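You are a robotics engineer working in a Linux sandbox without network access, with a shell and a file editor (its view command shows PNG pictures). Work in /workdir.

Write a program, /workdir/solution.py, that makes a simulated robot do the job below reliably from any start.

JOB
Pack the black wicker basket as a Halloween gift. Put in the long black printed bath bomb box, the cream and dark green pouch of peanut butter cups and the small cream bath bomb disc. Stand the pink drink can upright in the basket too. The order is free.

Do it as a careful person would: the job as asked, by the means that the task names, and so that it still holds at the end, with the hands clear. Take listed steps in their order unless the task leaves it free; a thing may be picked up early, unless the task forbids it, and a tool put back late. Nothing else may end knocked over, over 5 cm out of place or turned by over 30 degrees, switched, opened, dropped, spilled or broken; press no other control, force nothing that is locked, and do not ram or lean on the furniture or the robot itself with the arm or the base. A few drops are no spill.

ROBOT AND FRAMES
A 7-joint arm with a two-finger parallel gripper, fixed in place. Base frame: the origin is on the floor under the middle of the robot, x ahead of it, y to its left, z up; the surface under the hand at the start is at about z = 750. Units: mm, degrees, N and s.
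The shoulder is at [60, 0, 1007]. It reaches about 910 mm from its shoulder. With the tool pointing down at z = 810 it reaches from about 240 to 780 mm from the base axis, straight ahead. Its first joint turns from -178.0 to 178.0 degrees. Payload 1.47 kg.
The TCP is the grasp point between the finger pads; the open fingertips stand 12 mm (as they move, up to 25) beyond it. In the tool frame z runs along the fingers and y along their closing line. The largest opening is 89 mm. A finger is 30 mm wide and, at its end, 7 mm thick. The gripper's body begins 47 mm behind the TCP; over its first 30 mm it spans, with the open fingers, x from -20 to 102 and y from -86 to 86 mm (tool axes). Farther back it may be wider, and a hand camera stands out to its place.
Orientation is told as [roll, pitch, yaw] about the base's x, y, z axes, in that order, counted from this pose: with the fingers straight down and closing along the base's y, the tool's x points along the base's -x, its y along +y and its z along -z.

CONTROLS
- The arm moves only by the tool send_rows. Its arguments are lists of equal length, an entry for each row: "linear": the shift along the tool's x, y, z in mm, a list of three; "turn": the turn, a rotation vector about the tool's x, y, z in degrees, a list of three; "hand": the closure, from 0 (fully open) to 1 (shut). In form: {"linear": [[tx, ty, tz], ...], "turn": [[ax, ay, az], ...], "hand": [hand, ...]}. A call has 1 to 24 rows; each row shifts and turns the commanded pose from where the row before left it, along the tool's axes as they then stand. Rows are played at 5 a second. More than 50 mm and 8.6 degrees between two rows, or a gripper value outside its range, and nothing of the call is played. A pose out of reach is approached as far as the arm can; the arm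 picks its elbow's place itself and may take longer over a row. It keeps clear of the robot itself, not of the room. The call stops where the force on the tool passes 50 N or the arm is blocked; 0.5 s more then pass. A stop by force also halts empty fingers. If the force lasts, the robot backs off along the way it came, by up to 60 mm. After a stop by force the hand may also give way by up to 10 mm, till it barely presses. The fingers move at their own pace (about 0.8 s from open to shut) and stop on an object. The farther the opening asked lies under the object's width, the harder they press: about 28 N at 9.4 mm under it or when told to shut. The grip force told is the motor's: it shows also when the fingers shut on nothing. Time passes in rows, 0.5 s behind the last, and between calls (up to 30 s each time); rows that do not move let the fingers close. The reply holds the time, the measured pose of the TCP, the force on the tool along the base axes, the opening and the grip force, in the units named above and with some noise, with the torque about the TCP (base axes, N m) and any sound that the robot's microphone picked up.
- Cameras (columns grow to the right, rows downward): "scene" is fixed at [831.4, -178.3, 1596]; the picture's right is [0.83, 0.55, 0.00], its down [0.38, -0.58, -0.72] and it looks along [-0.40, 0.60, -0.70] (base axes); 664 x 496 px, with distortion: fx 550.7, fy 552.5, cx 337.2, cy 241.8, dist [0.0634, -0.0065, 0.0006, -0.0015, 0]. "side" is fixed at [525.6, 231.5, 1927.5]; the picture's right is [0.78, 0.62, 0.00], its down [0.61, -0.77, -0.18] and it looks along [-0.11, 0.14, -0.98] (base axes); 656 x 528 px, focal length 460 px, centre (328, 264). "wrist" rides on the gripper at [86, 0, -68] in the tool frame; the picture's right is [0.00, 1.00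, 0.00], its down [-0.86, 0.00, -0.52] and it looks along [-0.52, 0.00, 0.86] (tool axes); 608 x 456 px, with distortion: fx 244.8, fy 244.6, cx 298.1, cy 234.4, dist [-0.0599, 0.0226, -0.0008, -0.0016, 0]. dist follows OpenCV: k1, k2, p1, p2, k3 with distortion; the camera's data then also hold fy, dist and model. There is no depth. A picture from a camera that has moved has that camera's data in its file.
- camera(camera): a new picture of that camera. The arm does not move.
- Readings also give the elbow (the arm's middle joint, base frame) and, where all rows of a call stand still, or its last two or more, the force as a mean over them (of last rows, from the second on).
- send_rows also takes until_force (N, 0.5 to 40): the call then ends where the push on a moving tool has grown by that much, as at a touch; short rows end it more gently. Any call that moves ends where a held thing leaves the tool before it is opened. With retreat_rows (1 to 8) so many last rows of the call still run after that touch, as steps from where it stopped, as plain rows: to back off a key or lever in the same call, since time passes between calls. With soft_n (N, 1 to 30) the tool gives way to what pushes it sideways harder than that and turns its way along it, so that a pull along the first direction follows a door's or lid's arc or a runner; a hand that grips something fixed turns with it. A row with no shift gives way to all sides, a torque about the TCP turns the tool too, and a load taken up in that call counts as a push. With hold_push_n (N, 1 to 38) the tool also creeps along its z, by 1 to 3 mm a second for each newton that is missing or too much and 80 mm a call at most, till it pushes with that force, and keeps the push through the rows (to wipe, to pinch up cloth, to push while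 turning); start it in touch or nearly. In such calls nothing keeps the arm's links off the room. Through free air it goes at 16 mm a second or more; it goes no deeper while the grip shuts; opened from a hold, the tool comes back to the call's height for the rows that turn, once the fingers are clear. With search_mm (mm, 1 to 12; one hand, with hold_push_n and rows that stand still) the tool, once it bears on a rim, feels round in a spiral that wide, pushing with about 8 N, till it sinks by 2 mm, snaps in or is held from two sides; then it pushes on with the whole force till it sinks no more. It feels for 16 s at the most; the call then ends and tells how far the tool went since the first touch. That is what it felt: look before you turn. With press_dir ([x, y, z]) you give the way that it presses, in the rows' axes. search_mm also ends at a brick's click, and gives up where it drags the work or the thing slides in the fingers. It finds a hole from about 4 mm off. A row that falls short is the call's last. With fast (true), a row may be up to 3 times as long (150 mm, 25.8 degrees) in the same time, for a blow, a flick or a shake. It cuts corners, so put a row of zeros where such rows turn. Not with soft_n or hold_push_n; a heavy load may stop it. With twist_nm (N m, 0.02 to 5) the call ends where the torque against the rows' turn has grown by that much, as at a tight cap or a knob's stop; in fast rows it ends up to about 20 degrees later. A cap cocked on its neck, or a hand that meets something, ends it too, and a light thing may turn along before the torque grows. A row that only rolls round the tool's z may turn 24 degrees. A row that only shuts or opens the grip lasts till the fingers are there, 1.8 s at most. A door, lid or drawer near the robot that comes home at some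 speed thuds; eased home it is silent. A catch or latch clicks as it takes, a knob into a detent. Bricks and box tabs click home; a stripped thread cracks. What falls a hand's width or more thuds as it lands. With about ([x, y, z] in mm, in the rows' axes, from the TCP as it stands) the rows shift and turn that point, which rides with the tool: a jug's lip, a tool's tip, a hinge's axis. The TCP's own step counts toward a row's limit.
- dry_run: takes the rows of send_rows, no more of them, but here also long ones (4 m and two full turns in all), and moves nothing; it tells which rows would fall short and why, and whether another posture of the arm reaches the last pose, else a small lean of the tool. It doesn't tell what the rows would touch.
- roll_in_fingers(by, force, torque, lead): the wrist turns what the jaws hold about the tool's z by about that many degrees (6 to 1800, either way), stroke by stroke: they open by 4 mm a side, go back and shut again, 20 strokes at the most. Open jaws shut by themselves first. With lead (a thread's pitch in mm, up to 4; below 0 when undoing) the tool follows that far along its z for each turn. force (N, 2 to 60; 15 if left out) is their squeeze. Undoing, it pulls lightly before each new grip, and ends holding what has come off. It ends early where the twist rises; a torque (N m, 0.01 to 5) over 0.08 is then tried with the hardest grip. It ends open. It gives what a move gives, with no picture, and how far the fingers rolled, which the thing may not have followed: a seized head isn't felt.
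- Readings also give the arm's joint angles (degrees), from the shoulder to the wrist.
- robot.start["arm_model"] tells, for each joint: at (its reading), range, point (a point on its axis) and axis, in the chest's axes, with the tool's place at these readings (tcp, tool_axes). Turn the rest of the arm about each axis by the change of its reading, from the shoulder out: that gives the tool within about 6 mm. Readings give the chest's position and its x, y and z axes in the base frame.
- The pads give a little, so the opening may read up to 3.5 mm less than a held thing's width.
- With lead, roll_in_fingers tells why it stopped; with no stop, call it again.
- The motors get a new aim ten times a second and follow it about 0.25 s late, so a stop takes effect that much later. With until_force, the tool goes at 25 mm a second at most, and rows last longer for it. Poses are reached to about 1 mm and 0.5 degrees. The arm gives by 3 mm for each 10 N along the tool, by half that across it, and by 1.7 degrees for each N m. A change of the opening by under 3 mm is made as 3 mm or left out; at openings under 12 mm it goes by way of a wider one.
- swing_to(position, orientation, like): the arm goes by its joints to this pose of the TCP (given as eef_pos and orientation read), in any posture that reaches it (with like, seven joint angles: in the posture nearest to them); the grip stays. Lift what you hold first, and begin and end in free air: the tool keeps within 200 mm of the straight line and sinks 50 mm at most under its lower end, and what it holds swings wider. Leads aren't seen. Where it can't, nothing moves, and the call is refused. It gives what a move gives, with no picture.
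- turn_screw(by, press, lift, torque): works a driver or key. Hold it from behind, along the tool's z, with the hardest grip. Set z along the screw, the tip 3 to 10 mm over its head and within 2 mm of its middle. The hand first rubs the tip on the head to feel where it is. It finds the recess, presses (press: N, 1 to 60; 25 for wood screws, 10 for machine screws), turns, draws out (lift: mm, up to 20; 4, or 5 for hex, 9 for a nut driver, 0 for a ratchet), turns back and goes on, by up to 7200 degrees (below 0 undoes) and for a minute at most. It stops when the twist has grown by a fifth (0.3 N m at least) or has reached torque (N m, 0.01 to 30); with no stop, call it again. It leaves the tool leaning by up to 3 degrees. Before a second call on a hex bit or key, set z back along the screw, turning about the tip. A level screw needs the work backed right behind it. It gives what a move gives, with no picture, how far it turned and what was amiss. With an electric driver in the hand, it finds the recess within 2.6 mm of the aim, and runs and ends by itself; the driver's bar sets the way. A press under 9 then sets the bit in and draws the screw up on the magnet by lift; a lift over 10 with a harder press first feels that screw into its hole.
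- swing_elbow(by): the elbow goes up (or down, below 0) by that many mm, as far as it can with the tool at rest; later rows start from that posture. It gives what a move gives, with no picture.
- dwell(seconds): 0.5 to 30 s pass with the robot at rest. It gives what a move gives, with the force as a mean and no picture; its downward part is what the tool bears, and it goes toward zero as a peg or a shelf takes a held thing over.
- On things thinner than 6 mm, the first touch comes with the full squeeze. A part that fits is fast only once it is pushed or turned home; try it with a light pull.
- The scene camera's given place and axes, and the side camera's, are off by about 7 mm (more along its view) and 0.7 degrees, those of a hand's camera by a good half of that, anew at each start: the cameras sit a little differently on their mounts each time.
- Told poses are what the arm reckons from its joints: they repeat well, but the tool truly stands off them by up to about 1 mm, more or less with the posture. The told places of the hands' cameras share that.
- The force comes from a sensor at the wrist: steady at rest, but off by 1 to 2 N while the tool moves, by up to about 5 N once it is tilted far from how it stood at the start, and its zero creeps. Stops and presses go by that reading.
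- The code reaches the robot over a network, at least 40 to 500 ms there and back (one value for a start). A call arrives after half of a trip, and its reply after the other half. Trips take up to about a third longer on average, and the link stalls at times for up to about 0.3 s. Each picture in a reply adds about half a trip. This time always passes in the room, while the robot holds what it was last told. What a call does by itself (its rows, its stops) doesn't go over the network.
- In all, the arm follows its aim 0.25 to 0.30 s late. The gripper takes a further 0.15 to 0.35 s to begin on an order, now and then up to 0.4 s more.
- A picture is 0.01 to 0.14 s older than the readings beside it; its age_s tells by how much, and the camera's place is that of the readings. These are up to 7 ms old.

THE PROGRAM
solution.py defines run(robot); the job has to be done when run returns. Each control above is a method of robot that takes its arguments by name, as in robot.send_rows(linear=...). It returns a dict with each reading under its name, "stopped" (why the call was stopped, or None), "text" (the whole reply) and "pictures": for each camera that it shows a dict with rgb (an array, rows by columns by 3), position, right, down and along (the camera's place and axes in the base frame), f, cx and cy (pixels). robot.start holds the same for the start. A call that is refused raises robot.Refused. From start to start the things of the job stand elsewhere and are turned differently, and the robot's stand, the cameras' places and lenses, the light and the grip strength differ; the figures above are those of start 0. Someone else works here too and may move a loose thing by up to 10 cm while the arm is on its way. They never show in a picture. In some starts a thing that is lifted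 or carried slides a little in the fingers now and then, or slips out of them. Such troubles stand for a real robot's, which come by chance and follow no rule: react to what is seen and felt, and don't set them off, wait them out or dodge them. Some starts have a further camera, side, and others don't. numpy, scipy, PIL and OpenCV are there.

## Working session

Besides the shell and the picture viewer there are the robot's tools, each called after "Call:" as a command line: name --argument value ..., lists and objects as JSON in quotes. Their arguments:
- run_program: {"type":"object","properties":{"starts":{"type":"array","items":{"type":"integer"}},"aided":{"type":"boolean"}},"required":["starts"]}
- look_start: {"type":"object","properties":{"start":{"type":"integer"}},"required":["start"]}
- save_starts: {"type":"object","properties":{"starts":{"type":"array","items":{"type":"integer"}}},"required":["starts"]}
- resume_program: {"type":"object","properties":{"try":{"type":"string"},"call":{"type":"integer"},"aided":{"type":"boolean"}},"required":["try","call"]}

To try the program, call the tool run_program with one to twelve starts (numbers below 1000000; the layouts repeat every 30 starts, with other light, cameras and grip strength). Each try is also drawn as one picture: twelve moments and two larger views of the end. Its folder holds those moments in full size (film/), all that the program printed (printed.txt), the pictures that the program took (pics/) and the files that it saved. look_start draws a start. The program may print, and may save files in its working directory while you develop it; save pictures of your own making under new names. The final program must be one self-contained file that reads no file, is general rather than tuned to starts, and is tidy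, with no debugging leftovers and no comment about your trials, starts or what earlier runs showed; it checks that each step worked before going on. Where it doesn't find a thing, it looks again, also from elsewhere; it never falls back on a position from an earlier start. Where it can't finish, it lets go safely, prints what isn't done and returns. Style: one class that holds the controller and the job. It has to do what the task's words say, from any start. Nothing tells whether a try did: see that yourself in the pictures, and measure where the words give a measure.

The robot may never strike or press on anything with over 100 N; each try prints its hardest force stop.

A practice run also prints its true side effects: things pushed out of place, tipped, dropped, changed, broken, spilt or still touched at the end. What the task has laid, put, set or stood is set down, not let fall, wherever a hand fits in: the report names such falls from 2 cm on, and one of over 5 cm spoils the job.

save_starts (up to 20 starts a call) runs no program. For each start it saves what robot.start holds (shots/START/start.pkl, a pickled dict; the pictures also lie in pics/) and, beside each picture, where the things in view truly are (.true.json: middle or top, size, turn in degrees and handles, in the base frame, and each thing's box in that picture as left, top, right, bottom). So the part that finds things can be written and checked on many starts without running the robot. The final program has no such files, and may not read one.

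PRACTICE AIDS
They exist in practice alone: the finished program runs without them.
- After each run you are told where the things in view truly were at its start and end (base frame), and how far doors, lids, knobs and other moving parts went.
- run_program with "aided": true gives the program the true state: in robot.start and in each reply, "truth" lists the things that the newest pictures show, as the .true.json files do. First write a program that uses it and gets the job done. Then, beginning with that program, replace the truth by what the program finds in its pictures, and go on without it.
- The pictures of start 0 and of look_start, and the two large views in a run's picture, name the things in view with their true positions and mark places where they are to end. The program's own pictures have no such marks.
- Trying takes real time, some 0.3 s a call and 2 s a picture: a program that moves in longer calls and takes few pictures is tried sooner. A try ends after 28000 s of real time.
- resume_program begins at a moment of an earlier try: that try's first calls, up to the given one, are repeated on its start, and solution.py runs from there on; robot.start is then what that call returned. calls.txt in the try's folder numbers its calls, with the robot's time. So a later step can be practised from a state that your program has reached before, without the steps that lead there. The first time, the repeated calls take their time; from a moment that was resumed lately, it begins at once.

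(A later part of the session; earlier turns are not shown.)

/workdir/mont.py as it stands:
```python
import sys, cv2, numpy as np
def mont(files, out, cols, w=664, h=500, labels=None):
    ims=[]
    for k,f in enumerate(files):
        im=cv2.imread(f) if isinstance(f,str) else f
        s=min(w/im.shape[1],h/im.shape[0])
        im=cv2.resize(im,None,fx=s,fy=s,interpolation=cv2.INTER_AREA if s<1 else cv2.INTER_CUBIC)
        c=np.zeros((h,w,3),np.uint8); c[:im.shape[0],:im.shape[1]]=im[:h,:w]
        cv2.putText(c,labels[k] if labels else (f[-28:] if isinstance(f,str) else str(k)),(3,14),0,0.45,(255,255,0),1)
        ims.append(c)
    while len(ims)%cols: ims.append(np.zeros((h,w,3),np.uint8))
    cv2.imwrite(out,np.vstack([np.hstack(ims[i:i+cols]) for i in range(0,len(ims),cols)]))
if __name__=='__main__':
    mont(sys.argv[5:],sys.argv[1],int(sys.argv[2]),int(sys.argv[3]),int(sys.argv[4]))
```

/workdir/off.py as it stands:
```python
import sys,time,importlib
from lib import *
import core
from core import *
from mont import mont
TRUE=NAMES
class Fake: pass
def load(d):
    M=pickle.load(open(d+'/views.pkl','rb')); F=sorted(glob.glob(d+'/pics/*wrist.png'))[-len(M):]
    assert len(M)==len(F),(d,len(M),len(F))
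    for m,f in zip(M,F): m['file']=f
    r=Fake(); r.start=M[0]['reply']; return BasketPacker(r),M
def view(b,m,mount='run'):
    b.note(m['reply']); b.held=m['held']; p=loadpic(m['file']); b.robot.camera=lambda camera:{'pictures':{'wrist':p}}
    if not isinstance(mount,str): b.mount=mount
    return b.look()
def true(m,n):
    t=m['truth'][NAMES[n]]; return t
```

```bash
cd /workdir && sed -n 720,1040p core.py
```

```text
        for name in ("pouch", "can", "disc", "box"):
            if name not in self.things:
                fit = self.find(name, views, basket_views)
                if fit:
                    self.things[name] = fit
                self.missed[name] = 0 if fit else self.missed[name] + 1
        self.map_clutter(views)

    def inspect(self):
        """Look into the basket from both ends; forget a new thing that is not in it, and a can that does not stand."""
        views = []
        for side in (-1, 1):
            spot = self.basket.pos + self.basket.frame @ [-40 * side, 0, 0]
            self.swing(*viewpoint(bearing(spot), np.hypot(*(spot - SHOULDER)[:2]), TRAVEL_Z, 15, 90 * side))
            if self.closure:
                self.open_to(FULL_OPENING)
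            views.append(self.look())
        self.set_basket(self.refit(views, self.basket))
        for name, thing in list(self.things.items()):
            if thing.inside and (name == "can" or name not in self.confirmed):
                fit = self.refit(views, thing)
                if name == "can":
                    fit = max([fit] + self.search(views, name, True), key=lambda fit: self.belief(fit, thing.pos))
                    sound = fit.rest == "standing" and self.belief(fit, thing.pos) >= 0.25
                else:
                    sound = fit.fill >= 0.2 or (name != "pouch" and fit.pixels < 150)
                if sound:
                    self.confirmed.add(name)
                else:
                    del self.things[name]
        return views

    def check_unmoved(self, things):
        """Make sure that the scene camera sees no more cloth within the things' outlines than it did in the survey."""
        views = [self.look_at_scene()] + self.scene_views
        cloths = [cv2.morphologyEx(np.uint8(view.cloth > 0.5), cv2.MORPH_OPEN, round_kernel(2)) for view in views]
        for thing in things:
            outline = self.mask(views[0], parts_of(thing))
            now, *before = (cloth[outline].sum() / (outline.sum() + 1) for cloth in cloths)
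            if now > max(before) + (0.04 if thing.name == "basket" else 0.3):
                raise Setback(f"the {TITLES[thing.name]} has been moved")

    def set_basket(self, fit):
        """Take the basket's new pose, with its y axis away from the robot; its contents go along."""
        old = self.basket
        flip = 180 if dot(fit.frame[:, 1], fit.pos - SHOULDER if old is None else old.frame[:, 1]) < 0 else 0
        self.basket = new = placed("basket", "standing", fit.pos, fit.yaw + flip)
        for name, thing in self.things.items():
            if thing.inside:
                xy = new.pos + new.frame @ old.frame.T @ (thing.pos - old.pos)
                self.things[name] = placed(name, thing.rest, xy, thing.yaw + new.yaw - old.yaw, True)

    # ------------------------------------------------------------ planning

    def map_room(self, without):
        """For each layer, how far each cell is from whatever reaches into that layer."""
        u, v = np.abs(self.basket_coordinates(self.basket))
        under_rim = (u < 187) & (v < 137)
        wall = np.maximum.reduce([u - 158, v - 108, (u + v - 256) * 0.7])
        wall_heights = (under_rim & (wall > -2)) * (TABLE_Z + RIM_HEIGHT * ramp(wall, -4, 11))
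        wall_heights[(abs(u - 180) < 11) & (v < 62)] = TABLE_Z + HANDLE_HEIGHT
        overhang = TABLE_Z + (np.maximum(u - 168, v - 118) * 6.5)    # the walls flare, which leaves room under them
        heights = self.clutter * ~under_rim
        for name, thing in self.things.items():
            if name != without:
                points = self.skins[name] @ thing.rot.T + thing.pos
                tops = np.zeros(heights.shape, np.float32)
                np.maximum.at(tops, tuple(to_cells(points).T[::-1]), points[:, 2])
                heights = np.maximum(heights, cv2.morphologyEx(tops, cv2.MORPH_CLOSE, np.ones((5, 5))))
        layers = [cv2.distanceTransform(np.uint8((heights < z) & ((wall_heights < z) | (overhang > z + 2 * LEVEL))),
                                        cv2.DIST_L2, 5) for z in TABLE_Z + LEVEL * np.arange(-1, LEVELS - 1)]
        self.room_map = np.uint8(CELL * (np.clip(layers, 0.5, 25) - 0.5))

    def room_cells(self, points):
        """The points' places in the flattened room map."""
        cells = to_cells(points).clip(60, np.array(MAP_SIZE) - 61)
        layer = ((points[..., 2] - TABLE_Z) / LEVEL).astype(np.int32).clip(1, LEVELS - 1)
        return (layer * MAP_SIZE[1] + cells[..., 1]) * MAP_SIZE[0] + cells[..., 0]

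    def room(self, points):
        """The least sideways distance from the points to an obstacle."""
        return float(self.room_map.ravel()[self.room_cells(points)].min())

    def hand_skin(self, opening):
        if opening not in self.hand_skins:
            self.hand_skins[opening] = np.r_[skin(HAND_BODY, 16), skin(finger_parts(opening), 9)]
        return self.hand_skins[opening]

    def arm_room(self, path, opening):
        """The room for the hand, the wrist and the forearm's underside along a path."""
        wrist = posture(*path)[1]
        forearm = np.concatenate([(SHOULDER + wrist * [share, share, 1])[:, None] + circle(45, -45 + 100 * (1 - share))
                                  for share in (1, 0.85, 0.7)], axis=1)
        return min(self.room(swept(self.hand_skin(opening), path)), self.room(forearm))

    def grips(self, thing):
        """The reachable grips on the thing that leave room for the open hand, cheapest first."""
        deeper = min(8 * self.handled["pouch"], 22) * (thing.name == "pouch")    # its top sags once it has been gripped
        found = []
        for kind in GRIPS.get((thing.name, thing.rest), ()):
            fingers = np.concatenate(finger_parts(kind.width) + finger_parts(kind.opening))
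            yaw, lean, skew, along = np.array(list(itertools.product(kind.yaws, kind.leans, kind.skews, kind.along))).T
            frames = thing.frame @ turn("z", yaw[:, None])
            for tilt in kind.tilts:
                tilted = turn("y", tilt) @ HAND_DOWN
                square = frames @ tilted
                rot = thing.frame @ turn("zx", np.c_[yaw + skew, lean]) @ tilted
                height = max(kind.height - deeper, kind.top + 7 - (np.concatenate(HAND_BODY) @ tilted[2]).min())
                height = np.maximum(height, 3 - (fingers @ rot[:, 2].T).min(axis=0))
                offset = along[:, None] * frames[..., 0] + np.outer(thing.ground + height - thing.pos[2], UP)
                pos = thing.pos + offset + kind.aside * thing.frame[:, 1]
                cost = (0.5 * abs(tilt) + 2 * abs(lean) + abs(skew) + 15 * ((lean != 0) | (skew != 0))
                        + 0.6 * abs(along) + height - kind.height + deeper + kind.extra + wrist_cost(pos, rot))
                if thing.name == "pouch":     # a hand that leans over its front can catch the seal on the far pad
                    cost += 5 * np.maximum(lean, 0)
                in_reach = reachable(pos, rot) & reachable(pos - 50 * rot[..., 2], rot)
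                for k in np.flatnonzero(in_reach & (height <= kind.height + kind.slack)):
                    hold = Record(name=thing.name, width=kind.width, rest=kind.ends, rot=square[k].T @ thing.rot,
                                  pos=-square[k].T @ offset[k], lean=rot[k].T @ square[k])
                    found.append(Record(cost=cost[k], pos=pos[k], rot=rot[k], opening=kind.opening, hold=hold))
        return sorted(found, key=lambda grip: grip.cost)

    @staticmethod
    def approach(pos, rot):
        """The path from the travelling height to a grip; its last five poses run along the fingers."""
        rots = np.tile(rot, (5, 1, 1))
        last = drawn_in(pos - np.outer([100, 75, 50, 25, 0], rot[:, 2]), rots), rots
        return joined(backward(upward(last[0][0], rot, TRAVEL_Z)), last)

    def slot(self, name):
        u, v, yaw = SLOTS[name]
        return placed(name, "standing", self.basket.pos + self.basket.frame @ [u, v, 0], self.basket.yaw + yaw, True)

    def packed(self, name):
        thing = self.things.get(name)
        return (thing is not None and thing.inside and name not in self.fallen
                and (name != "can" or thing.rest == "standing"))

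    def places(self, hold, inside):
        """The best spots for the held thing in the basket or on the table, at different turns, cheapest first."""
        name, rooms, found = hold.name, self.room_map.ravel(), []
        unclaimed = np.ones(MAP_X.shape, np.uint8)
        for other in SLOTS:
            if other != name and not self.packed(other):
                cv2.fillConvexPoly(unclaimed, cv2.convexHull(to_cells(np.concatenate(parts_of(self.slot(other))))), 0)
        to_claims = CELL * cv2.distanceTransform(unclaimed, cv2.DIST_L2, 5).clip(0, 9).ravel()
        u, v = np.abs(self.basket_coordinates(self.basket))
        if inside:
            wish, wanted, spots = self.slot(name), 20, np.flatnonzero((u < 150) & (v < 100))
            spins = range(0, 360, 15) if name in ("disc", "can") else (0, 180, -9, 171, 9, 189)
        else:
            wish, wanted, spins = placed(name, "standing", self.last_seen[name], 0), 90, range(0, 360, 20)
            spots = np.flatnonzero((cv2.erode(np.uint8(self.table), round_kernel(30)) > 0) & ((u > 200) | (v > 150))
                                   & (MAP_RADIUS < 720) & (MAP_X % 20 == 0) & (MAP_Y % 20 == 0))
        column, row = to_cells(wish.pos)
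        home = row * MAP_SIZE[0] + column
        moves = (spots - home)[:, None]
        shifts = np.c_[MAP_X.flat[spots] - MAP_X.flat[home], MAP_Y.flat[spots] - MAP_Y.flat[home], 0 * spots]
        for spin in spins:
            target = placed(name, hold.rest, wish.pos, wish.yaw + spin, inside)
            rot = target.rot @ hold.rot.T
            pos = target.pos - rot @ hold.pos
            own = np.unique(self.room_cells(self.skins[name] @ target.rot.T + target.pos))
            cost = (0.2 * np.linalg.norm(shifts, axis=1) + squeeze(rooms[moves + own].min(axis=1), wanted)
                    + squeeze(to_claims[moves + np.unique(own % MAP_X.size)].min(axis=1) + 1, 14))
            kept = np.argsort(cost)[:500]
            cost, poses = cost[kept], [(pos, rot)]
            if name == "can" and hold.rest == "lying":
                poses.append((target.pos + target.frame @ RAISING_GRIP[0], target.frame @ RAISING_GRIP[1]))
            for at, axes in poses:
                hand = np.unique(self.room_cells(self.hand_skin(self.release_opening(hold)) @ axes.T + at))
                tool = at + shifts[kept], np.tile(axes, (len(kept), 1, 1))
                cost += (squeeze(rooms[moves[kept] + hand].min(axis=1), 0.65 * wanted)
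                         + np.where(reachable(*tool), wrist_cost(*tool), np.inf))
            if np.isfinite(cost).any():
                shift = shifts[kept[cost.argmin()]]
                found.append(Record(cost=cost.min(), pos=pos + shift, rot=rot,
                                    thing=placed(name, hold.rest, target.pos + shift, target.yaw, inside)))
        return sorted(found, key=lambda place: place.cost)[:4]

    @staticmethod
    def release_opening(hold):
        """The pouch springs back and follows the fingers, so they open fully for it."""
        return FULL_OPENING if hold.name == "pouch" else hold.width + 14

    def way_out(self, pos, rot, hold):
        """Where the gripped thing begins to rise: just off the ground, and drawn out from under the basket's rim."""
        load = self.skins[hold.name] @ hold.rot.T + hold.pos
        offset = ((pos + rot @ hold.pos - self.basket.pos) @ self.basket.frame)[:2]
        outward = self.basket.frame[:, :2] @ unit(offset - offset.clip([-160, -110], [160, 110]))

        def cost(start):
            room = self.room(swept(load, upward(start, rot, start[2] + HANDLE_HEIGHT)))
            return np.linalg.norm(start - pos) + squeeze(room + 2, 16) if reachable(start, rot) else np.inf

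        return min((pos + 6 * UP + length * outward for length in range(0, 61, 15)), key=cost)

    def carry(self, pos, rot, hold, place):
        """The cheapest way up, across and down from a tool pose to a place; None if there is none."""
        load = self.skins[hold.name] @ hold.rot.T + hold.pos
        gap = CARRY_GAPS[hold.name]
        lowest = max(pos[2], place.pos[2] + gap + (RIM_HEIGHT + 8 if place.thing.inside else 20))
        best = Record(cost=np.inf)
        for long_way in (False, True):
            for extra in range(0, 130, 16):
                cost = 0.15 * extra + 20 * long_way
                if cost >= best.cost:
                    break
                up, down = upward(pos, rot, lowest + extra), backward(upward(place.pos, place.rot, lowest + extra))
                over = across((up[0][-1], rot), (down[0][0], place.rot), long_way)
                whole = joined(up, over, down)
                if not reachable(*whole).all() or np.abs(np.diff(posture(*whole)[0], axis=0)).max() > 40:
                    break
                rising = swept(np.r_[load, load @ hold.lean.T], up)[min(2, len(up[0]) - 1):]
                cost += (squeeze(self.room(rising) + 2, 14) + squeeze(self.room(swept(load, over) - gap * UP), 30)
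                         + squeeze(self.room(swept(load, down)), 8))
                if cost < best.cost:
                    cost += squeeze(self.arm_room(whole, hold.width), 8)
                if cost < best.cost:
                    best = Record(cost=cost, up=up, over=over, down=down, place=place)
        return best

    def kept_low(self, carry, hold):
        """The carry's way up and across, rising only where something is in the way: what slips then falls less."""
        load = self.skins[hold.name] @ hold.rot.T + hold.pos
        (up, _), (over, rots), gap = carry.up, carry.over, CARRY_GAPS[hold.name] - LEVEL
        drops = np.zeros(len(over))
        for k in range(len(over)):
            for drop in np.arange(10, (drops[k - 1] if k else over[0, 2] - up[0, 2] - 30) + 1, 10):
                step = over[k:k + 2] - drop * UP, rots[k:k + 2]
                points = swept(load, step)
                if (points[..., 2].min() < TABLE_Z + 29 or self.room(points - gap * UP) < 30
                        or self.arm_room(step, hold.width) < 30 or not reachable(*step).all()):
                    break
                drops[k] = drop
        below = up[:, 2] < over[0, 2] - drops[0] - 5
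        levels = np.c_[np.r_[drops[0], drops[:-1]], np.r_[drops[:-1], 0]].ravel()
        return joined((up[below], carry.up[1][below]),
                      (over.repeat(2, axis=0) - np.outer(levels, UP), rots.repeat(2, axis=0)))

    def plan_carry(self, pos, rot, hold, places, limit=np.inf):
        best, start = None, self.way_out(pos, rot, hold)
        for place in places:
            if place.cost >= limit - 10:
                break
            carry = self.carry(start, rot, hold, place)
            if place.cost + carry.cost < limit:
                best, limit = carry, place.cost + carry.cost
                best.cost = limit
        return best

    def grip_room(self, grip):
        return self.arm_room(self.approach(grip.pos, grip.rot), grip.opening)

    def plan_grip(self, thing, inside):
        """The cheapest grip on the thing with which it can also be carried and set down."""
        best, places = Record(total=np.inf), {}
        for grip in self.grips(thing):
            if grip.cost >= best.total - 20:
                break
            if inside and thing.name == "can" and grip.hold.rest == "lying":
                continue
            grip.room = self.grip_room(grip)
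            cost = grip.cost + squeeze(grip.room, 24)
            if cost >= best.total - 20:
                continue
            kind = (grip.hold.width, *np.round(grip.hold.pos), *np.round(grip.hold.rot[:, 2], 2))
            if kind not in places:
                places[kind] = self.places(grip.hold, inside)
            carry = self.plan_carry(grip.pos, grip.rot, grip.hold, places[kind], best.total - cost)
            if carry:
                best, grip.total, grip.inside, grip.carry = grip, cost + carry.cost, inside, carry
        return best

    def press(self, spot, rot, opening, side, stroke):
        """Pressing on a spot with the fingertips' edge on that side, then a stroke from there; None if out of reach."""
        tips = np.concatenate(finger_parts(opening)) @ rot.T
        heights = tips @ (UP + side)
        pos = spot - tips[heights < heights.min() + 2].mean(axis=0)
        stroke = np.r_[stroke, stroke[-1] - np.outer([10, 20, 30, 40], rot[:, 2])]
        path = pos + stroke, np.tile(rot, (len(stroke), 1, 1))
        if not reachable(*path).all():
            return None
        path = joined(self.approach(pos, rot), path)
        room = self.arm_room(path, opening) * reachable(*path).all()
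        return Record(pos=pos, rot=rot, opening=opening, stroke=stroke, room=room, hold=None)

    def plan_tipping(self, box):
        """The lying box is too wide for the fingers: the best way to press on a long edge and pull it upright."""
        best = Record(total=np.inf)
        for frame in (box.frame, box.frame @ turn("z", 180)):
            stood = placed("box", "standing", box.pos + 65 * frame[:, 1], box.yaw, box.inside)
            room = self.room(self.skins["box"] @ stood.rot.T + stood.pos)
            if room < 1 or not covers(self.table, box.pos + 130 * frame[:, 1]):
                continue
            choices = itertools.product(TIPPING_HANDS, (0, 12, 24), (1, -1), (0, -40, 40))
            for (spin, lean, opening), tilt, way, along in choices:
                rot = frame @ turn("zxy", [way * spin - 90, -lean, way * tilt]) @ HAND_DOWN
                cost = lean + tilt + 0.2 * spin + 0.5 * abs(along)
                move = cost < best.total and self.press(box.pos + frame @ [along, 42, 20], rot, opening, frame[:, 1],
                                                        TIPPING_STROKE @ frame.T)
                if move:
                    move.total = cost + squeeze(min(move.room, room), 40)
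                    best = min(best, move, key=lambda move: move.total)
        return best

    def plan_drag(self, thing):
        """The best way to slide the box or the lying can, by pressing on it, to where the hand has room for it."""
        lies_flat = (thing.name, thing.rest) == ("box", "lying")

        def crowding(shift):
            points = self.skins[thing.name] @ thing.rot.T + thing.pos + shift
            return np.maximum(10.0 - self.room_map.ravel()[self.room_cells(points)], 0).sum()

        def prospect(shift):
            moved = placed(thing.name, thing.rest, thing.pos + shift, thing.yaw)
            if lies_flat:
                return self.plan_tipping(moved).total + (0 if covers(self.table, parts_of(moved)[0]) else np.inf)
            return min([np.inf] + [grip.cost + squeeze(self.grip_room(grip), 40) for grip in self.grips(moved)[:30]])

        goals = []
```

```bash
cd /workdir && sed -n 1040,1365p core.py; cat tail.py un.py mk.sh
```

```text
        goals = []
        for heading in range(0, 360, 20 if lies_flat else 180):    # sideways, it would roll or topple
            for length in range(20, 261, 20):
                shift = thing.frame @ turn("z", heading) @ [length, 0, 0]
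                if crowding(shift) > 1.2 * crowding(0) or not covers(self.table, thing.pos + shift * (1 + 80 / length)):
                    break
                if length % 40 == 0:
                    goals.append((0.3 * length + prospect(shift), shift))
        best, top = Record(total=np.inf), RESTS[thing.name][thing.rest][1] + 2
        for cost, shift in sorted(goals, key=lambda goal: goal[0]):
            stroke = np.linspace(0, 1.15 * shift, int(np.linalg.norm(shift) / 8)) - 5 * UP    # the tips slide a little
            for tilt, yaw, along in itertools.product((0, 15, 30), range(0, 360, 30), (0, -30, 30)):
                rot, own = thing.frame @ turn("yz", [tilt, yaw]) @ HAND_DOWN, cost + tilt + 0.5 * abs(along)
                move = own < best.total and self.press(thing.pos + thing.frame @ [along, 0, top], rot, 24, 0, stroke)
                if move:
                    move.total = own + squeeze(move.room, 24)
                    best = min(best, move, key=lambda move: move.total)
        return best

    def plan(self, thing, pack=True):
        """How to get the thing into the basket or, where that is too hard, into a better pose on the table."""
        self.map_room(thing.name)
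        may_shift = self.shifted[thing.name] < 7
        if (thing.name, thing.rest) == ("box", "lying"):
            moves = [self.plan_tipping(thing)]
        else:
            moves = [self.plan_grip(thing, inside=True)] if pack else []
            if may_shift and (not pack or moves[0].total > 200):
                moves.append(self.plan_grip(thing, inside=False))
        may_drag = not thing.inside and (thing.name == "box" or (thing.name, thing.rest) == ("can", "lying"))
        if may_shift and may_drag and all(move.total == np.inf or move.room < 8 for move in moves):
            moves.append(self.plan_drag(thing))
        for detour in moves[pack:]:
            detour.total += 60
        best = min(moves, key=lambda move: move.total, default=Record(total=np.inf))
        return best if best.total < np.inf else None

    def choose(self):
        """The next thing to move and its grip.

        The tall box and pouch keep the hand from setting lower things down beside them, so they wait their turn.
        If one of them hems in the thing whose turn it is, it is moved aside on the table; the can is simply packed.
        """
        waiting = [name for name in SLOTS if not self.packed(name)]
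        for name in waiting:
            if name in self.things:
                break
            if self.missed[name] < 3:
                raise Setback(f"the {TITLES[name]} was not found")
        first, *others = [self.things[name] for name in waiting if name in self.things]
        grip = self.plan(first)
        if grip is None and first.inside and first.name in self.fallen:
            self.fallen.remove(first.name)
            self.left_fallen.add(first.name)
            raise Setback(f"the {TITLES[first.name]} fell into the basket and cannot be gripped there")
        for other in sorted(others, key=lambda thing: np.linalg.norm(thing.pos - first.pos)):
            is_can, gap = other.name == "can", np.linalg.norm(other.pos - first.pos)
            if (gap < 260 if grip is None else gap < 170 and grip.room < (16 if is_can else 6)):
                other_grip = self.plan(other, pack=is_can)
                if other_grip:
                    return other, other_grip
        if grip:
            return first, grip
        for other in others if self.idle_looks >= 3 else ():
            other_grip = self.plan(other)
            if other_grip:
                return other, other_grip
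        raise Setback(f"there is no way to grip and carry the {TITLES[first.name]}")

    # ------------------------------------------------------------ moving

    def note(self, reply):
        self.reply = reply
        self.pos = np.array(reply["eef_pos"], float)
        self.rot = turn("xyz", reply["orientation"]) @ HAND_DOWN
        self.opening = float(np.clip(reply["opening"], 0, FULL_OPENING))
        return reply

    def follow(self, path, step=40, **guard):
        """Move through the path's poses; returns why the move was stopped, or None."""
        rows, pos, rot = [], self.pos, self.rot
        for goal, goal_rot in zip(*path):
            swing = Rotation.from_matrix(rot.T @ goal_rot).as_rotvec(degrees=True)
            count = int(np.ceil(max(np.linalg.norm(goal - pos) / step, np.linalg.norm(swing) / 8) - 1e-6))
            for k in range(count):
                axes = rot @ Rotation.from_rotvec(swing * k / count, degrees=True).as_matrix()
                rows.append(((axes.T @ (goal - pos) / count).tolist(), (swing / count).tolist()))
            pos, rot = goal, goal_rot
        for first in range(0, len(rows), 24):
            linear, turns = map(list, zip(*rows[first:first + 24]))
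            self.note(self.robot.send_rows(linear=linear, turn=turns, hand=[self.closure] * len(linear), **guard))
            if self.reply["stopped"]:
                return self.reply["stopped"]
        if np.linalg.norm(self.pos - pos) > 8:
            raise Setback("the arm fell short of a pose")
        return None

    def travel(self, path, **options):
        """Follow a path on which nothing should be touched or lost."""
        stop = self.follow(path, **options)
        if stop:
            raise Setback(stop)

    def swing(self, pos, rot):
        """Bring the empty hand to a pose high above the table."""
        if self.pos[2] < TRAVEL_Z - 10:
            self.travel(upward(self.pos, self.rot, TRAVEL_Z))
        angles = Rotation.from_matrix(rot @ HAND_DOWN).as_euler("xyz", degrees=True)
        try:
            self.note(self.robot.swing_to(position=pos.tolist(), orientation=angles.tolist(),
                                          like=posture(pos, rot)[0].tolist()))
        except self.robot.Refused:
            ways = [across((self.pos, self.rot), (pos, rot), long_way) for long_way in (False, True)]
            self.travel(min(ways, key=lambda way: np.abs(posture(*way)[0][:, 6]).max()))
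        if self.reply["stopped"]:
            raise Setback(self.reply["stopped"])

    def open_to(self, opening):
        self.closure = 1 - opening / FULL_OPENING
        for _ in range(3):
            self.note(self.robot.send_rows(linear=[[0, 0, 0]], turn=[[0, 0, 0]], hand=[self.closure]))
            if not self.reply["stopped"]:
                break

    def load(self, seconds=0.6):
        """The downward force on the resting tool."""
        return -self.note(self.robot.dwell(seconds=seconds))["mean force"][2]

    # ------------------------------------------------------------ the job

    def holding(self):
        return self.held is not None and self.opening > 0.5 and abs(self.opening - self.held.width) < 7

    def bare_share(self, view, thing):
        """How much of the thing's outline shows the cloth instead of it."""
        return self.rate([self.evidence(view, thing.name, thing.inside)], thing).bare

    def recheck(self, view, thing):
        """The thing's pose as the view shows it, provided that it is still about where it was."""
        fit = self.refit([view], thing)
        along, sideways, _ = thing.frame.T @ (fit.pos - thing.pos)
        is_long = thing.name in ("box", "pouch")
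        if (abs(along) > (35 if is_long else 14) or abs(sideways) > 14 or fit.bare > 0.3
                or abs(fit.yaw - thing.yaw) > (12 if is_long else 25)):
            raise Setback(f"the {TITLES[thing.name]} is not where it was")
        trust = 0.5 if thing.name == "disc" else 1    # a gleam on the cloth can pass for a part of the disc
        xy = thing.pos + trust * thing.frame @ [0 if is_long else along, sideways, 0]
        return placed(thing.name, thing.rest, xy, thing.yaw + trust * (fit.yaw - thing.yaw), thing.inside)

    def check_in_place(self, thing):
        view = self.look()
        if self.bare_share(view, thing) > 0.12:
            self.recheck(view, thing)

    def draw_near(self, thing, grip):
        """Bring the open hand over the thing and look; returns the thing as seen, and the path to the grip on it."""
        path = self.approach(grip.pos, grip.rot)
        self.swing(path[0][0], grip.rot)
        self.open_to(grip.opening)
        self.travel(part_of(path, 0, -4))
        seen = self.recheck(self.look(), thing)
        spin = seen.frame @ thing.frame.T
        return seen, self.approach(seen.pos + spin @ (grip.pos - thing.pos), spin @ grip.rot)

    def press_and_pull(self, thing, move):
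        """Come down on the thing till the fingertips touch it, and make the planned stroke."""
        thing, path = self.draw_near(thing, move)
        pos, rot = path[0][-1], path[1][-1]
        self.travel(joined(part_of(path, -5, -1), ([pos + 8 * UP], [rot])), until_force=5)
        self.check_in_place(thing)
        self.idle_looks = 0
        if self.follow(([pos - 8 * UP], [rot]), step=1, until_force=5):
            self.follow((self.pos + move.stroke, [rot] * len(move.stroke)))

    def pick_up(self, thing, grip):
        """Come down on the thing, looking on the way, and close the fingers on it."""
        seen, path = self.draw_near(thing, grip)
        try:
            self.travel(part_of(path, -5, -2), until_force=5)
            self.check_in_place(seen)
            self.travel(part_of(path, -2, None), until_force=5)
            if self.bare_share(self.look(), seen) > (0.55 if thing.name == "disc" else 0.35):    # shade tans the disc
                raise Setback(f"the {TITLES[thing.name]} is not between the fingers")
            self.check_unmoved([self.basket] + [t for t in self.things.values() if not t.inside and t is not thing])
            self.held = grip.hold
            self.handled[thing.name] += 1
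            self.idle_looks = 0
            del self.things[thing.name]
            self.confirmed.discard(thing.name)
            self.open_to(0)
            if not self.holding():
                self.open_to(grip.opening)
                self.held = None
                raise Setback(f"the fingers did not close on the {TITLES[thing.name]}")
        except Setback:
            self.follow(([path[0][-5]], [path[1][-5]]), step=15)
            raise

    def put_down(self, inside, planned=None):
        """Carry the held thing into the basket or to a free spot on the table, and let go of it there."""
        hold, title = self.held, TITLES[self.held.name]
        carry = self.plan_carry(self.pos, self.rot, hold, self.places(hold, inside)) or planned
        if carry is None:
            raise Setback(f"there is no way to set the {title} down")
        path = self.kept_low(carry, hold)
        self.travel(part_of(path, 0, 2), step=13)
        self.travel(part_of(path, 2, None), step=28)
        if not self.holding():
            raise Setback(f"the {title} has left the fingers")
        if inside:
            self.check_unmoved([self.basket])
        laden = self.load()
        self.lower(carry)
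        self.things[hold.name], self.last_seen[hold.name] = carry.place.thing, carry.place.thing.pos
        self.fallen.discard(hold.name)
        self.left_fallen.discard(hold.name)
        self.let_go(laden)

    def let_go(self, laden):
        """Open and rise. If the pouch's seal clings to a pad, its weight stays: it is set down and pinched again."""
        hold, pos, rot = self.held, self.pos, self.rot
        self.held = None
        for attempt in range(24):
            if attempt > 1:
                self.open_to(0)
            self.open_to(self.release_opening(hold))
            for rise in (18, 36, 54) if hold.name == "pouch" else (50,):
                self.travel(upward(self.pos, rot, pos[2] + rise), step=13)
                if hold.name == "pouch" and all(self.load(wait) > max(laden - 1.3, 0.9) for wait in (0.6, 2, 0.6)):
                    break
            else:
                return
            dip = 20 if attempt % 6 == 5 else 0
            self.follow(([pos - dip * UP], [rot]), step=5, until_force=6)
        self.snagged = True
        raise Setback("the pouch stands, but its seal is caught on a finger")

    def lower(self, carry):
        """Lower the held thing till it rests. A touch that comes early counts only if it comes again."""
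        place, touch = carry.place, np.inf
        high = carry.down[0][:, 2] > place.pos[2] + 50
        stop = self.follow((carry.down[0][high], carry.down[1][high]), until_force=5)
        for _ in range(6):
            if stop and "left the tool" in stop:
                raise Setback(stop)
            below = carry.down[0][:, 2] < self.pos[2] - 5
            stop = self.follow(joined((carry.down[0][below], carry.down[1][below]),
                                      ([place.pos - 10 * UP], [place.rot])), step=3, until_force=3)
            if self.pos[2] < place.pos[2] + 4 or abs(self.pos[2] - touch) < 2.5:
                break
            touch = self.pos[2]
        if self.pos[2] > place.pos[2] + 52 or not self.holding():
            raise Setback(f"the {TITLES[self.held.name]} did not come to rest where it should")

    def recover(self):
        """After a setback: stand what is still in the hand on the table, and open the hand."""
        if self.held:
            self.note(self.robot.dwell(seconds=1))
            self.last_seen[self.held.name] = self.pos
            if not self.holding():
                self.fallen.add(self.held.name)
            else:
                try:
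                    self.put_down(inside=False)
                except (Setback, self.robot.Refused):
                    if self.snagged:
                        raise
                    if self.holding():
                        self.follow(([self.pos * [1, 1, 0] + TABLE_Z * UP], [self.rot]), until_force=4)
                        self.open_to(self.release_opening(self.held))
            self.held = None
        if self.pos[2] < TRAVEL_Z - 10:
            self.follow(upward(self.pos, self.rot, TRAVEL_Z), step=20)
        self.open_to(FULL_OPENING)

    def pack_found(self):
        """Pack every thing whose place is known, checking the basket after each."""
        while not all(self.packed(name) for name in self.things):
            thing, grip = self.choose()
            self.map_room(thing.name)
            if grip.hold is None:
                self.press_and_pull(thing, grip)
            else:
                self.pick_up(thing, grip)
                self.put_down(grip.inside, grip.carry)
            if grip.hold is None or not grip.inside:
                self.shifted[thing.name] += 1
                raise Setback(f"the {TITLES[thing.name]} had to be moved on the table first")
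            known = list(self.things)
            self.inspect()
            for name in known:
                if name not in self.things:
                    raise Setback(f"the {TITLES[name]} is not seen where it was put")

    def pack(self):
        """Do the job; after each setback, look afresh. Give up when four looks in a row lead to no grip."""
        self.map_table([self.make_view(camera, self.robot.start) for camera in self.robot.start["pictures"]])
        for attempt in range(20):
            self.idle_looks += 1
            try:
                self.survey((0, 8, -8)[attempt % 3])
                self.pack_found()
                missing = [TITLES[name] for name in SLOTS if name not in self.things]
                if not missing:
                    break
                raise Setback("not found: " + ", ".join(missing))
            except (Setback, self.robot.Refused) as setback:
                print(f"Setback: {setback}.")
                if not self.snagged:
                    with contextlib.suppress(Setback, self.robot.Refused):
                        self.recover()
            if self.snagged or self.idle_looks >= 4:
                break
        self.report()

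    def report(self):
        faults = [f"the {TITLES[name]} is not packed" for name in SLOTS if not self.packed(name)]
        faults += [f"the {TITLES[name]} fell and was not set down by hand" for name in self.left_fallen]
        if self.snagged:
            faults.append("the hand cannot be taken clear without dropping the pouch")
        print("Not done: " + "; ".join(faults) + "." if faults else "The basket is packed.")


def run(robot):
    BasketPacker(robot).pack()


# ================= development logging (not part of the final program)
import pickle, time, traceback
np.set_printoptions(precision=1, suppress=True, linewidth=220)
TRUE = dict(disc='bath bomb disc', can='drink can', box='black bath bomb box', pouch='pouch of peanut butter cups', basket='boo basket')
RESUMED = ['disc']
class Spy:
    def __init__(s, r):
        s.r = r; s.Refused = r.Refused; s.start = r.start; s.th = {}; s.f = open('log.txt', 'w'); s.n = 0; s.t = 0; s.p = None; s.see(r.start); s.views = []
    def log(s, *a): print('[%d %.0fs]' % (s.n, s.t), *a, file=s.f, flush=True)
    def see(s, r):
        s.t = r.get('t', s.t); s.p = r.get('eef_pos', s.p)
        for t in r.get('truth', []):
            o = s.th.get(t['name'])
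            if o and 'centre' in t and not any(w in t['name'] for w in ('tag', 'flap', 'wrapped', 'candy', 'spider', 'socks')) and t['name'] != getattr(s, 'busy', None) and np.linalg.norm(np.subtract(o['centre'], t['centre'])) > 5:
                s.log('MOVED', t['name'], o['centre'], o.get('yaw'), '->', t['centre'], t.get('yaw'), t.get('tilt'), 'tcp', s.p)
            s.th[t['name']] = t
    def __getattr__(s, k):
        if k == 'busy': raise AttributeError
        def f(**kw):
            s.n += 1
            r = getattr(s.r, k)(**kw); s.see(r)
            if r.get('stopped'): s.log('STOP', k, r['stopped'].replace('the force on the tool changed by as much as was asked', 'FORCE').split(';')[0][10:], r.get('eef_pos'), r.get('force'), 'open', r.get('opening'))
            if 'heard' in r.get('text', ''): s.log('SOUND', r['text'][r['text'].index('heard') - 20:][:80].replace(chr(10), ' '))
            return r
        return f
class Dev(BasketPacker):
    def err(s, f):
        t = s.robot.th.get(TRUE[f.name]); o = '%s %s%s %s y%.0f q%.2f-%.2f bare%.2f px%d' % (f.name, f.rest[0], ' in' if f.inside else '', np.round(f.pos[:2]), f.yaw, f.fill, f.spill, f.bare, f.pixels)
        if f.name == 'can': o += ' pink%.2f' % f.pink
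        if f.name == 'pouch': o += ' green%.2f' % f.green
        if t: o += ' ERR %s yaw %s tilt %s z %s' % ((f.pos[:2] - t['centre'][:2]) @ f.frame[:2, :2], None if 'yaw' not in t else round(wrap(f.yaw - t['yaw'], 180)), t.get('tilt'), t['centre'][2])
        return o
    def look(s):
        v = super().look(); s.robot.views.append(dict(n=s.robot.n, pos=s.pos, rot=s.rot, opening=s.opening, held=s.held, mount=s.mount, things=dict(s.things), basket=s.basket, truth=dict(s.robot.th), reply={k: v for k, v in s.reply.items() if k not in ('pictures', 'truth')}))
        return v
    def search(s, views, name, inside):
        F = super().search(views, name, inside); s.cands = getattr(s, 'cands', []) + F; return F
    def find(s, name, *views):
        s.cands = []; e = s.last_seen.get(name); f = super().find(name, *views); C = sorted(s.cands, key=lambda c: -s.belief(c, e))
        if not C: s.robot.log('NOTFOUND', name); return f
        b = C[0]
        o = [c for c in C if c.rest != b.rest or np.linalg.norm(c.pos - b.pos) > 60][:1]
        s.robot.log('find' if f else 'NOTFOUND', s.err(b), 'belief %.2f' % s.belief(b, e), *['next %.2f %s %s' % (s.belief(c, e), c.rest, c.pos[:2]) for c in o]); return f
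    def rate(s, clues, thing):
        f = super().rate(clues, thing)
        if traceback.extract_stack()[-2].name == 'bare_share': s.robot.log('last', s.err(f))
        return f
    def refine(s, clues, thing, steps=(8, 4, 2, 1)):
        f = super().refine(clues, thing, steps)
        if steps[0] != 8: s.robot.log('refit', len(clues), s.err(f), 'shift %.0f turn %.0f' % (np.linalg.norm(f.pos - thing.pos), f.yaw - thing.yaw))
        return f
    def choose(s):
        t0 = time.time(); s.robot.busy = None; t, g = super().choose()
        if g.hold is None: s.robot.log('PLAN press', t.name, g.stroke[-1], g.room, 'cost %.0f' % g.total, np.round(g.rot[:, 2], 1), '%.0fs' % (time.time() - t0)); s.robot.busy = TRUE[t.name]; return t, g
        s.robot.log('PLAN', t.name, t.rest, 'in' if g.inside else 'TABLE', g.hold.rest[0], 'z', np.round(100 * t.frame.T @ g.rot[:, 2])[:2], 'w', g.hold.width, 'room', g.room, 'cost %.0f %.0f' % (g.cost, g.total), 'j', np.round(posture(g.pos, g.rot)[0]), '%.0fs' % (time.time() - t0))
        return t, g
    def state(s):
        o = 'tcp %s open %.1f gf %.0f j %s' % (s.pos, s.opening, s.reply['grasp_force'], np.round(s.reply['joint angles']))
        t = s.robot.th.get(getattr(s.robot, 'busy', None))
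        if t: o += ' | at %s tilt %s' % (t['centre'], t.get('tilt'))
        if t and s.held: o += ' slide %s' % (s.rot.T @ (t['centre'] - s.pos) - s.held.pos)
        return o
    def lower(s, carry):
        s.robot.log('lower', s.state()); super().lower(carry)
    def inspect(s):
        if getattr(s, 'aimed', None) == 'pouch': s.robot.log('after', s.state(), s.reply['force'])
        return super().inspect()
    def kept_low(s, carry, hold):
        p = super().kept_low(carry, hold); z = np.round(p[0][:, 2] - p[0][0, 2]); d = np.linalg.norm(np.diff(p[0][:, :2], axis=0), axis=1)
        s.robot.log('LOW', *['%d:%d' % (h, d[z[1:] == h].sum()) for h in np.unique(z) if d[z[1:] == h].sum() > 10]); return p
    def check_unmoved(s, things):
        v = s.look_at_scene(); s.look_at_scene = lambda: v; V = [v] + s.scene_views
        C = [cv2.morphologyEx(np.uint8(x.cloth > 0.5), cv2.MORPH_OPEN, round_kernel(2)) for x in V]
        s.robot.log('unmoved', *['%s %s' % (t.name, ' '.join('%.3f' % (c[m].sum() / (m.sum() + 1)) for c in C)) for t in things for m in [s.mask(v, parts_of(t))]])
        try: super().check_unmoved(things)
        finally: del s.look_at_scene
    def open_to(s, opening):
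        if opening == 0 and getattr(s, 'aimed', None): s.robot.busy = TRUE[s.aimed]
        super().open_to(opening)
        if opening == 0 or s.held: s.robot.log('open_to', opening, s.state())
    def pink_shade(s, views, can, end):
        v = super().pink_shade(views, can, end); s.robot.log('shade', end, round(can.yaw), v); return v
    def load(s, *a):
        v = super().load(*a); s.robot.log('load %.1f' % v, s.pos[2]); return v
    def pick_up(s, thing, grip):
        s.aimed = thing.name; return super().pick_up(thing, grip)
def run(robot):
    spy = Spy(robot); d = Dev(spy); t0 = time.time()
    if robot.start.get('t', 0) > 1: d.handled.update(RESUMED); spy.start = spy.camera(camera='scene'); d.last_seen[RESUMED[0]] = d.pos
    import builtins
    globals()['print'] = lambda *a, **k: builtins.print(*a, **k) if k else (spy.log('PRINT', *a), builtins.print(*[str(x)[:90] for x in a]))
    try: d.pack()
    except Exception: spy.log(traceback.format_exc()); builtins.print(traceback.format_exc()[-300:])
    spy.log('END real %.0f' % (time.time() - t0))
    plain = lambda o: {k: plain(v) for k, v in o.items()} if isinstance(o, dict) else o
    pickle.dump(spy.views, open('views.pkl', 'wb'))
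    if d.clutter is not None: cv2.imwrite('clutter.png', np.clip((d.clutter - 750) * .7, 0, 255).astype(np.uint8)[::-1])
from off import *
CAM=np.c_[[0,1,0],[-0.857,0,-0.515],[-0.515,0,0.857]]
def pics(run): return sorted(glob.glob('runs/%s/pics/*wrist.png'%run))
def fresh():
    r=Fake(); r.start=dict(eef_pos=[0,0,0],orientation=[0,0,0],opening=89); return BasketPacker(r)
def uview(b,f,opening=89):
    p=loadpic(f); R=np.c_[p['right'],p['down'],p['along']]@CAM.T
    b.rot=R; b.pos=np.array(p['position'])-R@[86,0,-68]; b.opening=opening
    b.robot.camera=lambda camera:{'pictures':{'wrist':p}}; return b.look()
cat core.py tail.py > solution.py
```

```bash
cd /workdir && ls runs | tail -14; ls runs/072_start428 runs/072_start428/pics | head -100; cat runs/072_start428/printed.txt; cat off.py pic.py
```

```text
070_start6
071_start6
072_start424
072_start425
072_start426
072_start427
072_start428
072_start429
072_start430
072_start431
072_start432
072_start433
072_start434
072_start435
runs/072_start428:
calls.txt
film
film.png
pics
printed.txt
solution.py

runs/072_start428/pics:
000_scene.json
000_scene.png
000_side.json
000_side.png
000_wrist.json
000_wrist.png
002_wrist.json
002_wrist.png
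003_scene.json
003_scene.png
005_wrist.json
005_wrist.png
007_wrist.json
007_wrist.png
010_wrist.json
010_wrist.png
011_scene.json
011_scene.png
013_wrist.json
013_wrist.png
015_wrist.json
015_wrist.png
018_wrist.json
018_wrist.png
020_wrist.json
020_wrist.png
022_wrist.json
022_wrist.png
025_wrist.json
025_wrist.png
030_wrist.json
030_wrist.png
033_wrist.json
033_wrist.png
035_wrist.json
035_wrist.png
036_scene.json
036_scene.png
046_wrist.json
046_wrist.png
047_scene.json
047_scene.png
049_wrist.json
049_wrist.png
051_wrist.json
051_wrist.png
054_wrist.json
054_wrist.png
055_scene.json
055_scene.png
057_wrist.json
057_wrist.png
059_wrist.json
059_wrist.png
062_wrist.json
062_wrist.png
064_wrist.json
064_wrist.png
067_wrist.json
067_wrist.png
069_wrist.json
069_wrist.png
072_wrist.json
072_wrist.png
074_wrist.json
074_wrist.png
078_wrist.json
078_wrist.png
079_scene.json
079_scene.png
081_wrist.json
081_wrist.png
083_wrist.json
083_wrist.png
086_wrist.json
086_wrist.png
087_scene.json
087_scene.png
089_wrist.json
089_wrist.png
091_wrist.json
091_wrist.png
093_wrist.json
093_wrist.png
096_wrist.json
096_wrist.png
098_wrist.json
098_wrist.png
101_wrist.json
101_wrist.png
103_wrist.json
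Setback: stopped in row 10: the held thing left the tool; the commanded pose is now the measured one.
Setback: the bath bomb disc was not found.
Setback: the bath bomb disc is not where it was.
Setback: the bath bomb disc was not found.
Setback: the bath bomb disc was not found.
Not done: the bath bomb disc is not packed; the bath bomb box is not packed; the drink can is not packed; the pouch of peanut butter cups is not packed.
import sys,time,importlib
from lib import *
import core
from core import *
from mont import mont
TRUE=NAMES
class Fake: pass
def load(d):
    M=pickle.load(open(d+'/views.pkl','rb')); F=sorted(glob.glob(d+'/pics/*wrist.png'))[-len(M):]
    assert len(M)==len(F),(d,len(M),len(F))
    for m,f in zip(M,F): m['file']=f
    r=Fake(); r.start=M[0]['reply']; return BasketPacker(r),M
def view(b,m,mount='run'):
    b.note(m['reply']); b.held=m['held']; p=loadpic(m['file']); b.robot.camera=lambda camera:{'pictures':{'wrist':p}}
    if not isinstance(mount,str): b.mount=mount
    return b.look()
def true(m,n):
    t=m['truth'][NAMES[n]]; return t
import sys,glob,pickle
from mont import mont
import core
out=[]
for a in sys.argv[1:]:
    if ':' in a:
        d,ns=a.split(':'); d='runs/'+d
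        M=pickle.load(open(d+'/views.pkl','rb')); F=sorted(glob.glob(d+'/pics/*wrist.png'))[-len(M):]
        for n in ns.split(','):
            if n[0]=='f': out+=glob.glob(d+'/film/%02d_*'%int(n[1:]))
            else: out.append(F[min(range(len(M)),key=lambda k:abs(M[k]['n']-int(n)))])
    else: out.append(a)
mont(out,'v/a.png',min(len(out),3),520,390)
```

```bash
cd /workdir && ls runs/072_start428/pics/*wrist.png | sed 's/.*\///;s/_wrist.png//' | tr '\n' ' '; ls runs/072_start428/film; sed -n 36,46p runs/072_start428/calls.txt | cut -c1-200; sed -n 104,116p runs/072_start428/calls.txt | cut -c1-200
```

```text
000 002 005 007 010 013 015 018 020 022 025 030 033 035 046 049 051 054 057 059 062 064 067 069 072 074 078 081 083 086 089 091 093 096 098 101 103 106 111 116 119 121 123 126 128 130 133 135 137 140 142 146 149 151 153 156 158 160 162 164 167 169 171 00_0s.png
01_10s.png
02_47s.png
03_69s.png
04_79s.png
05_101s.png
06_123s.png
07_140s.png
08_169s.png
09_204s.png
10_224s.png
11_259s.png
36 69.1 s send_rows
37 70.9 s send_rows
38 73.5 s swing_to
39 73.6 s camera
40 73.7 s camera
41 75.6 s swing_to
42 75.6 s camera
43 77.4 s swing_to
44 77.5 s camera
45 79.3 s swing_to
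46 79.3 s camera
104 179.5 s swing_to
105 179.5 s camera
106 179.6 s camera
107 182.2 s swing_to
108 182.3 s camera
109 184.6 s swing_to
110 184.7 s camera
111 187.0 s swing_to
112 187.1 s camera
113 189.5 s swing_to
114 189.5 s camera
115 193.2 s swing_to
116 193.2 s camera
```

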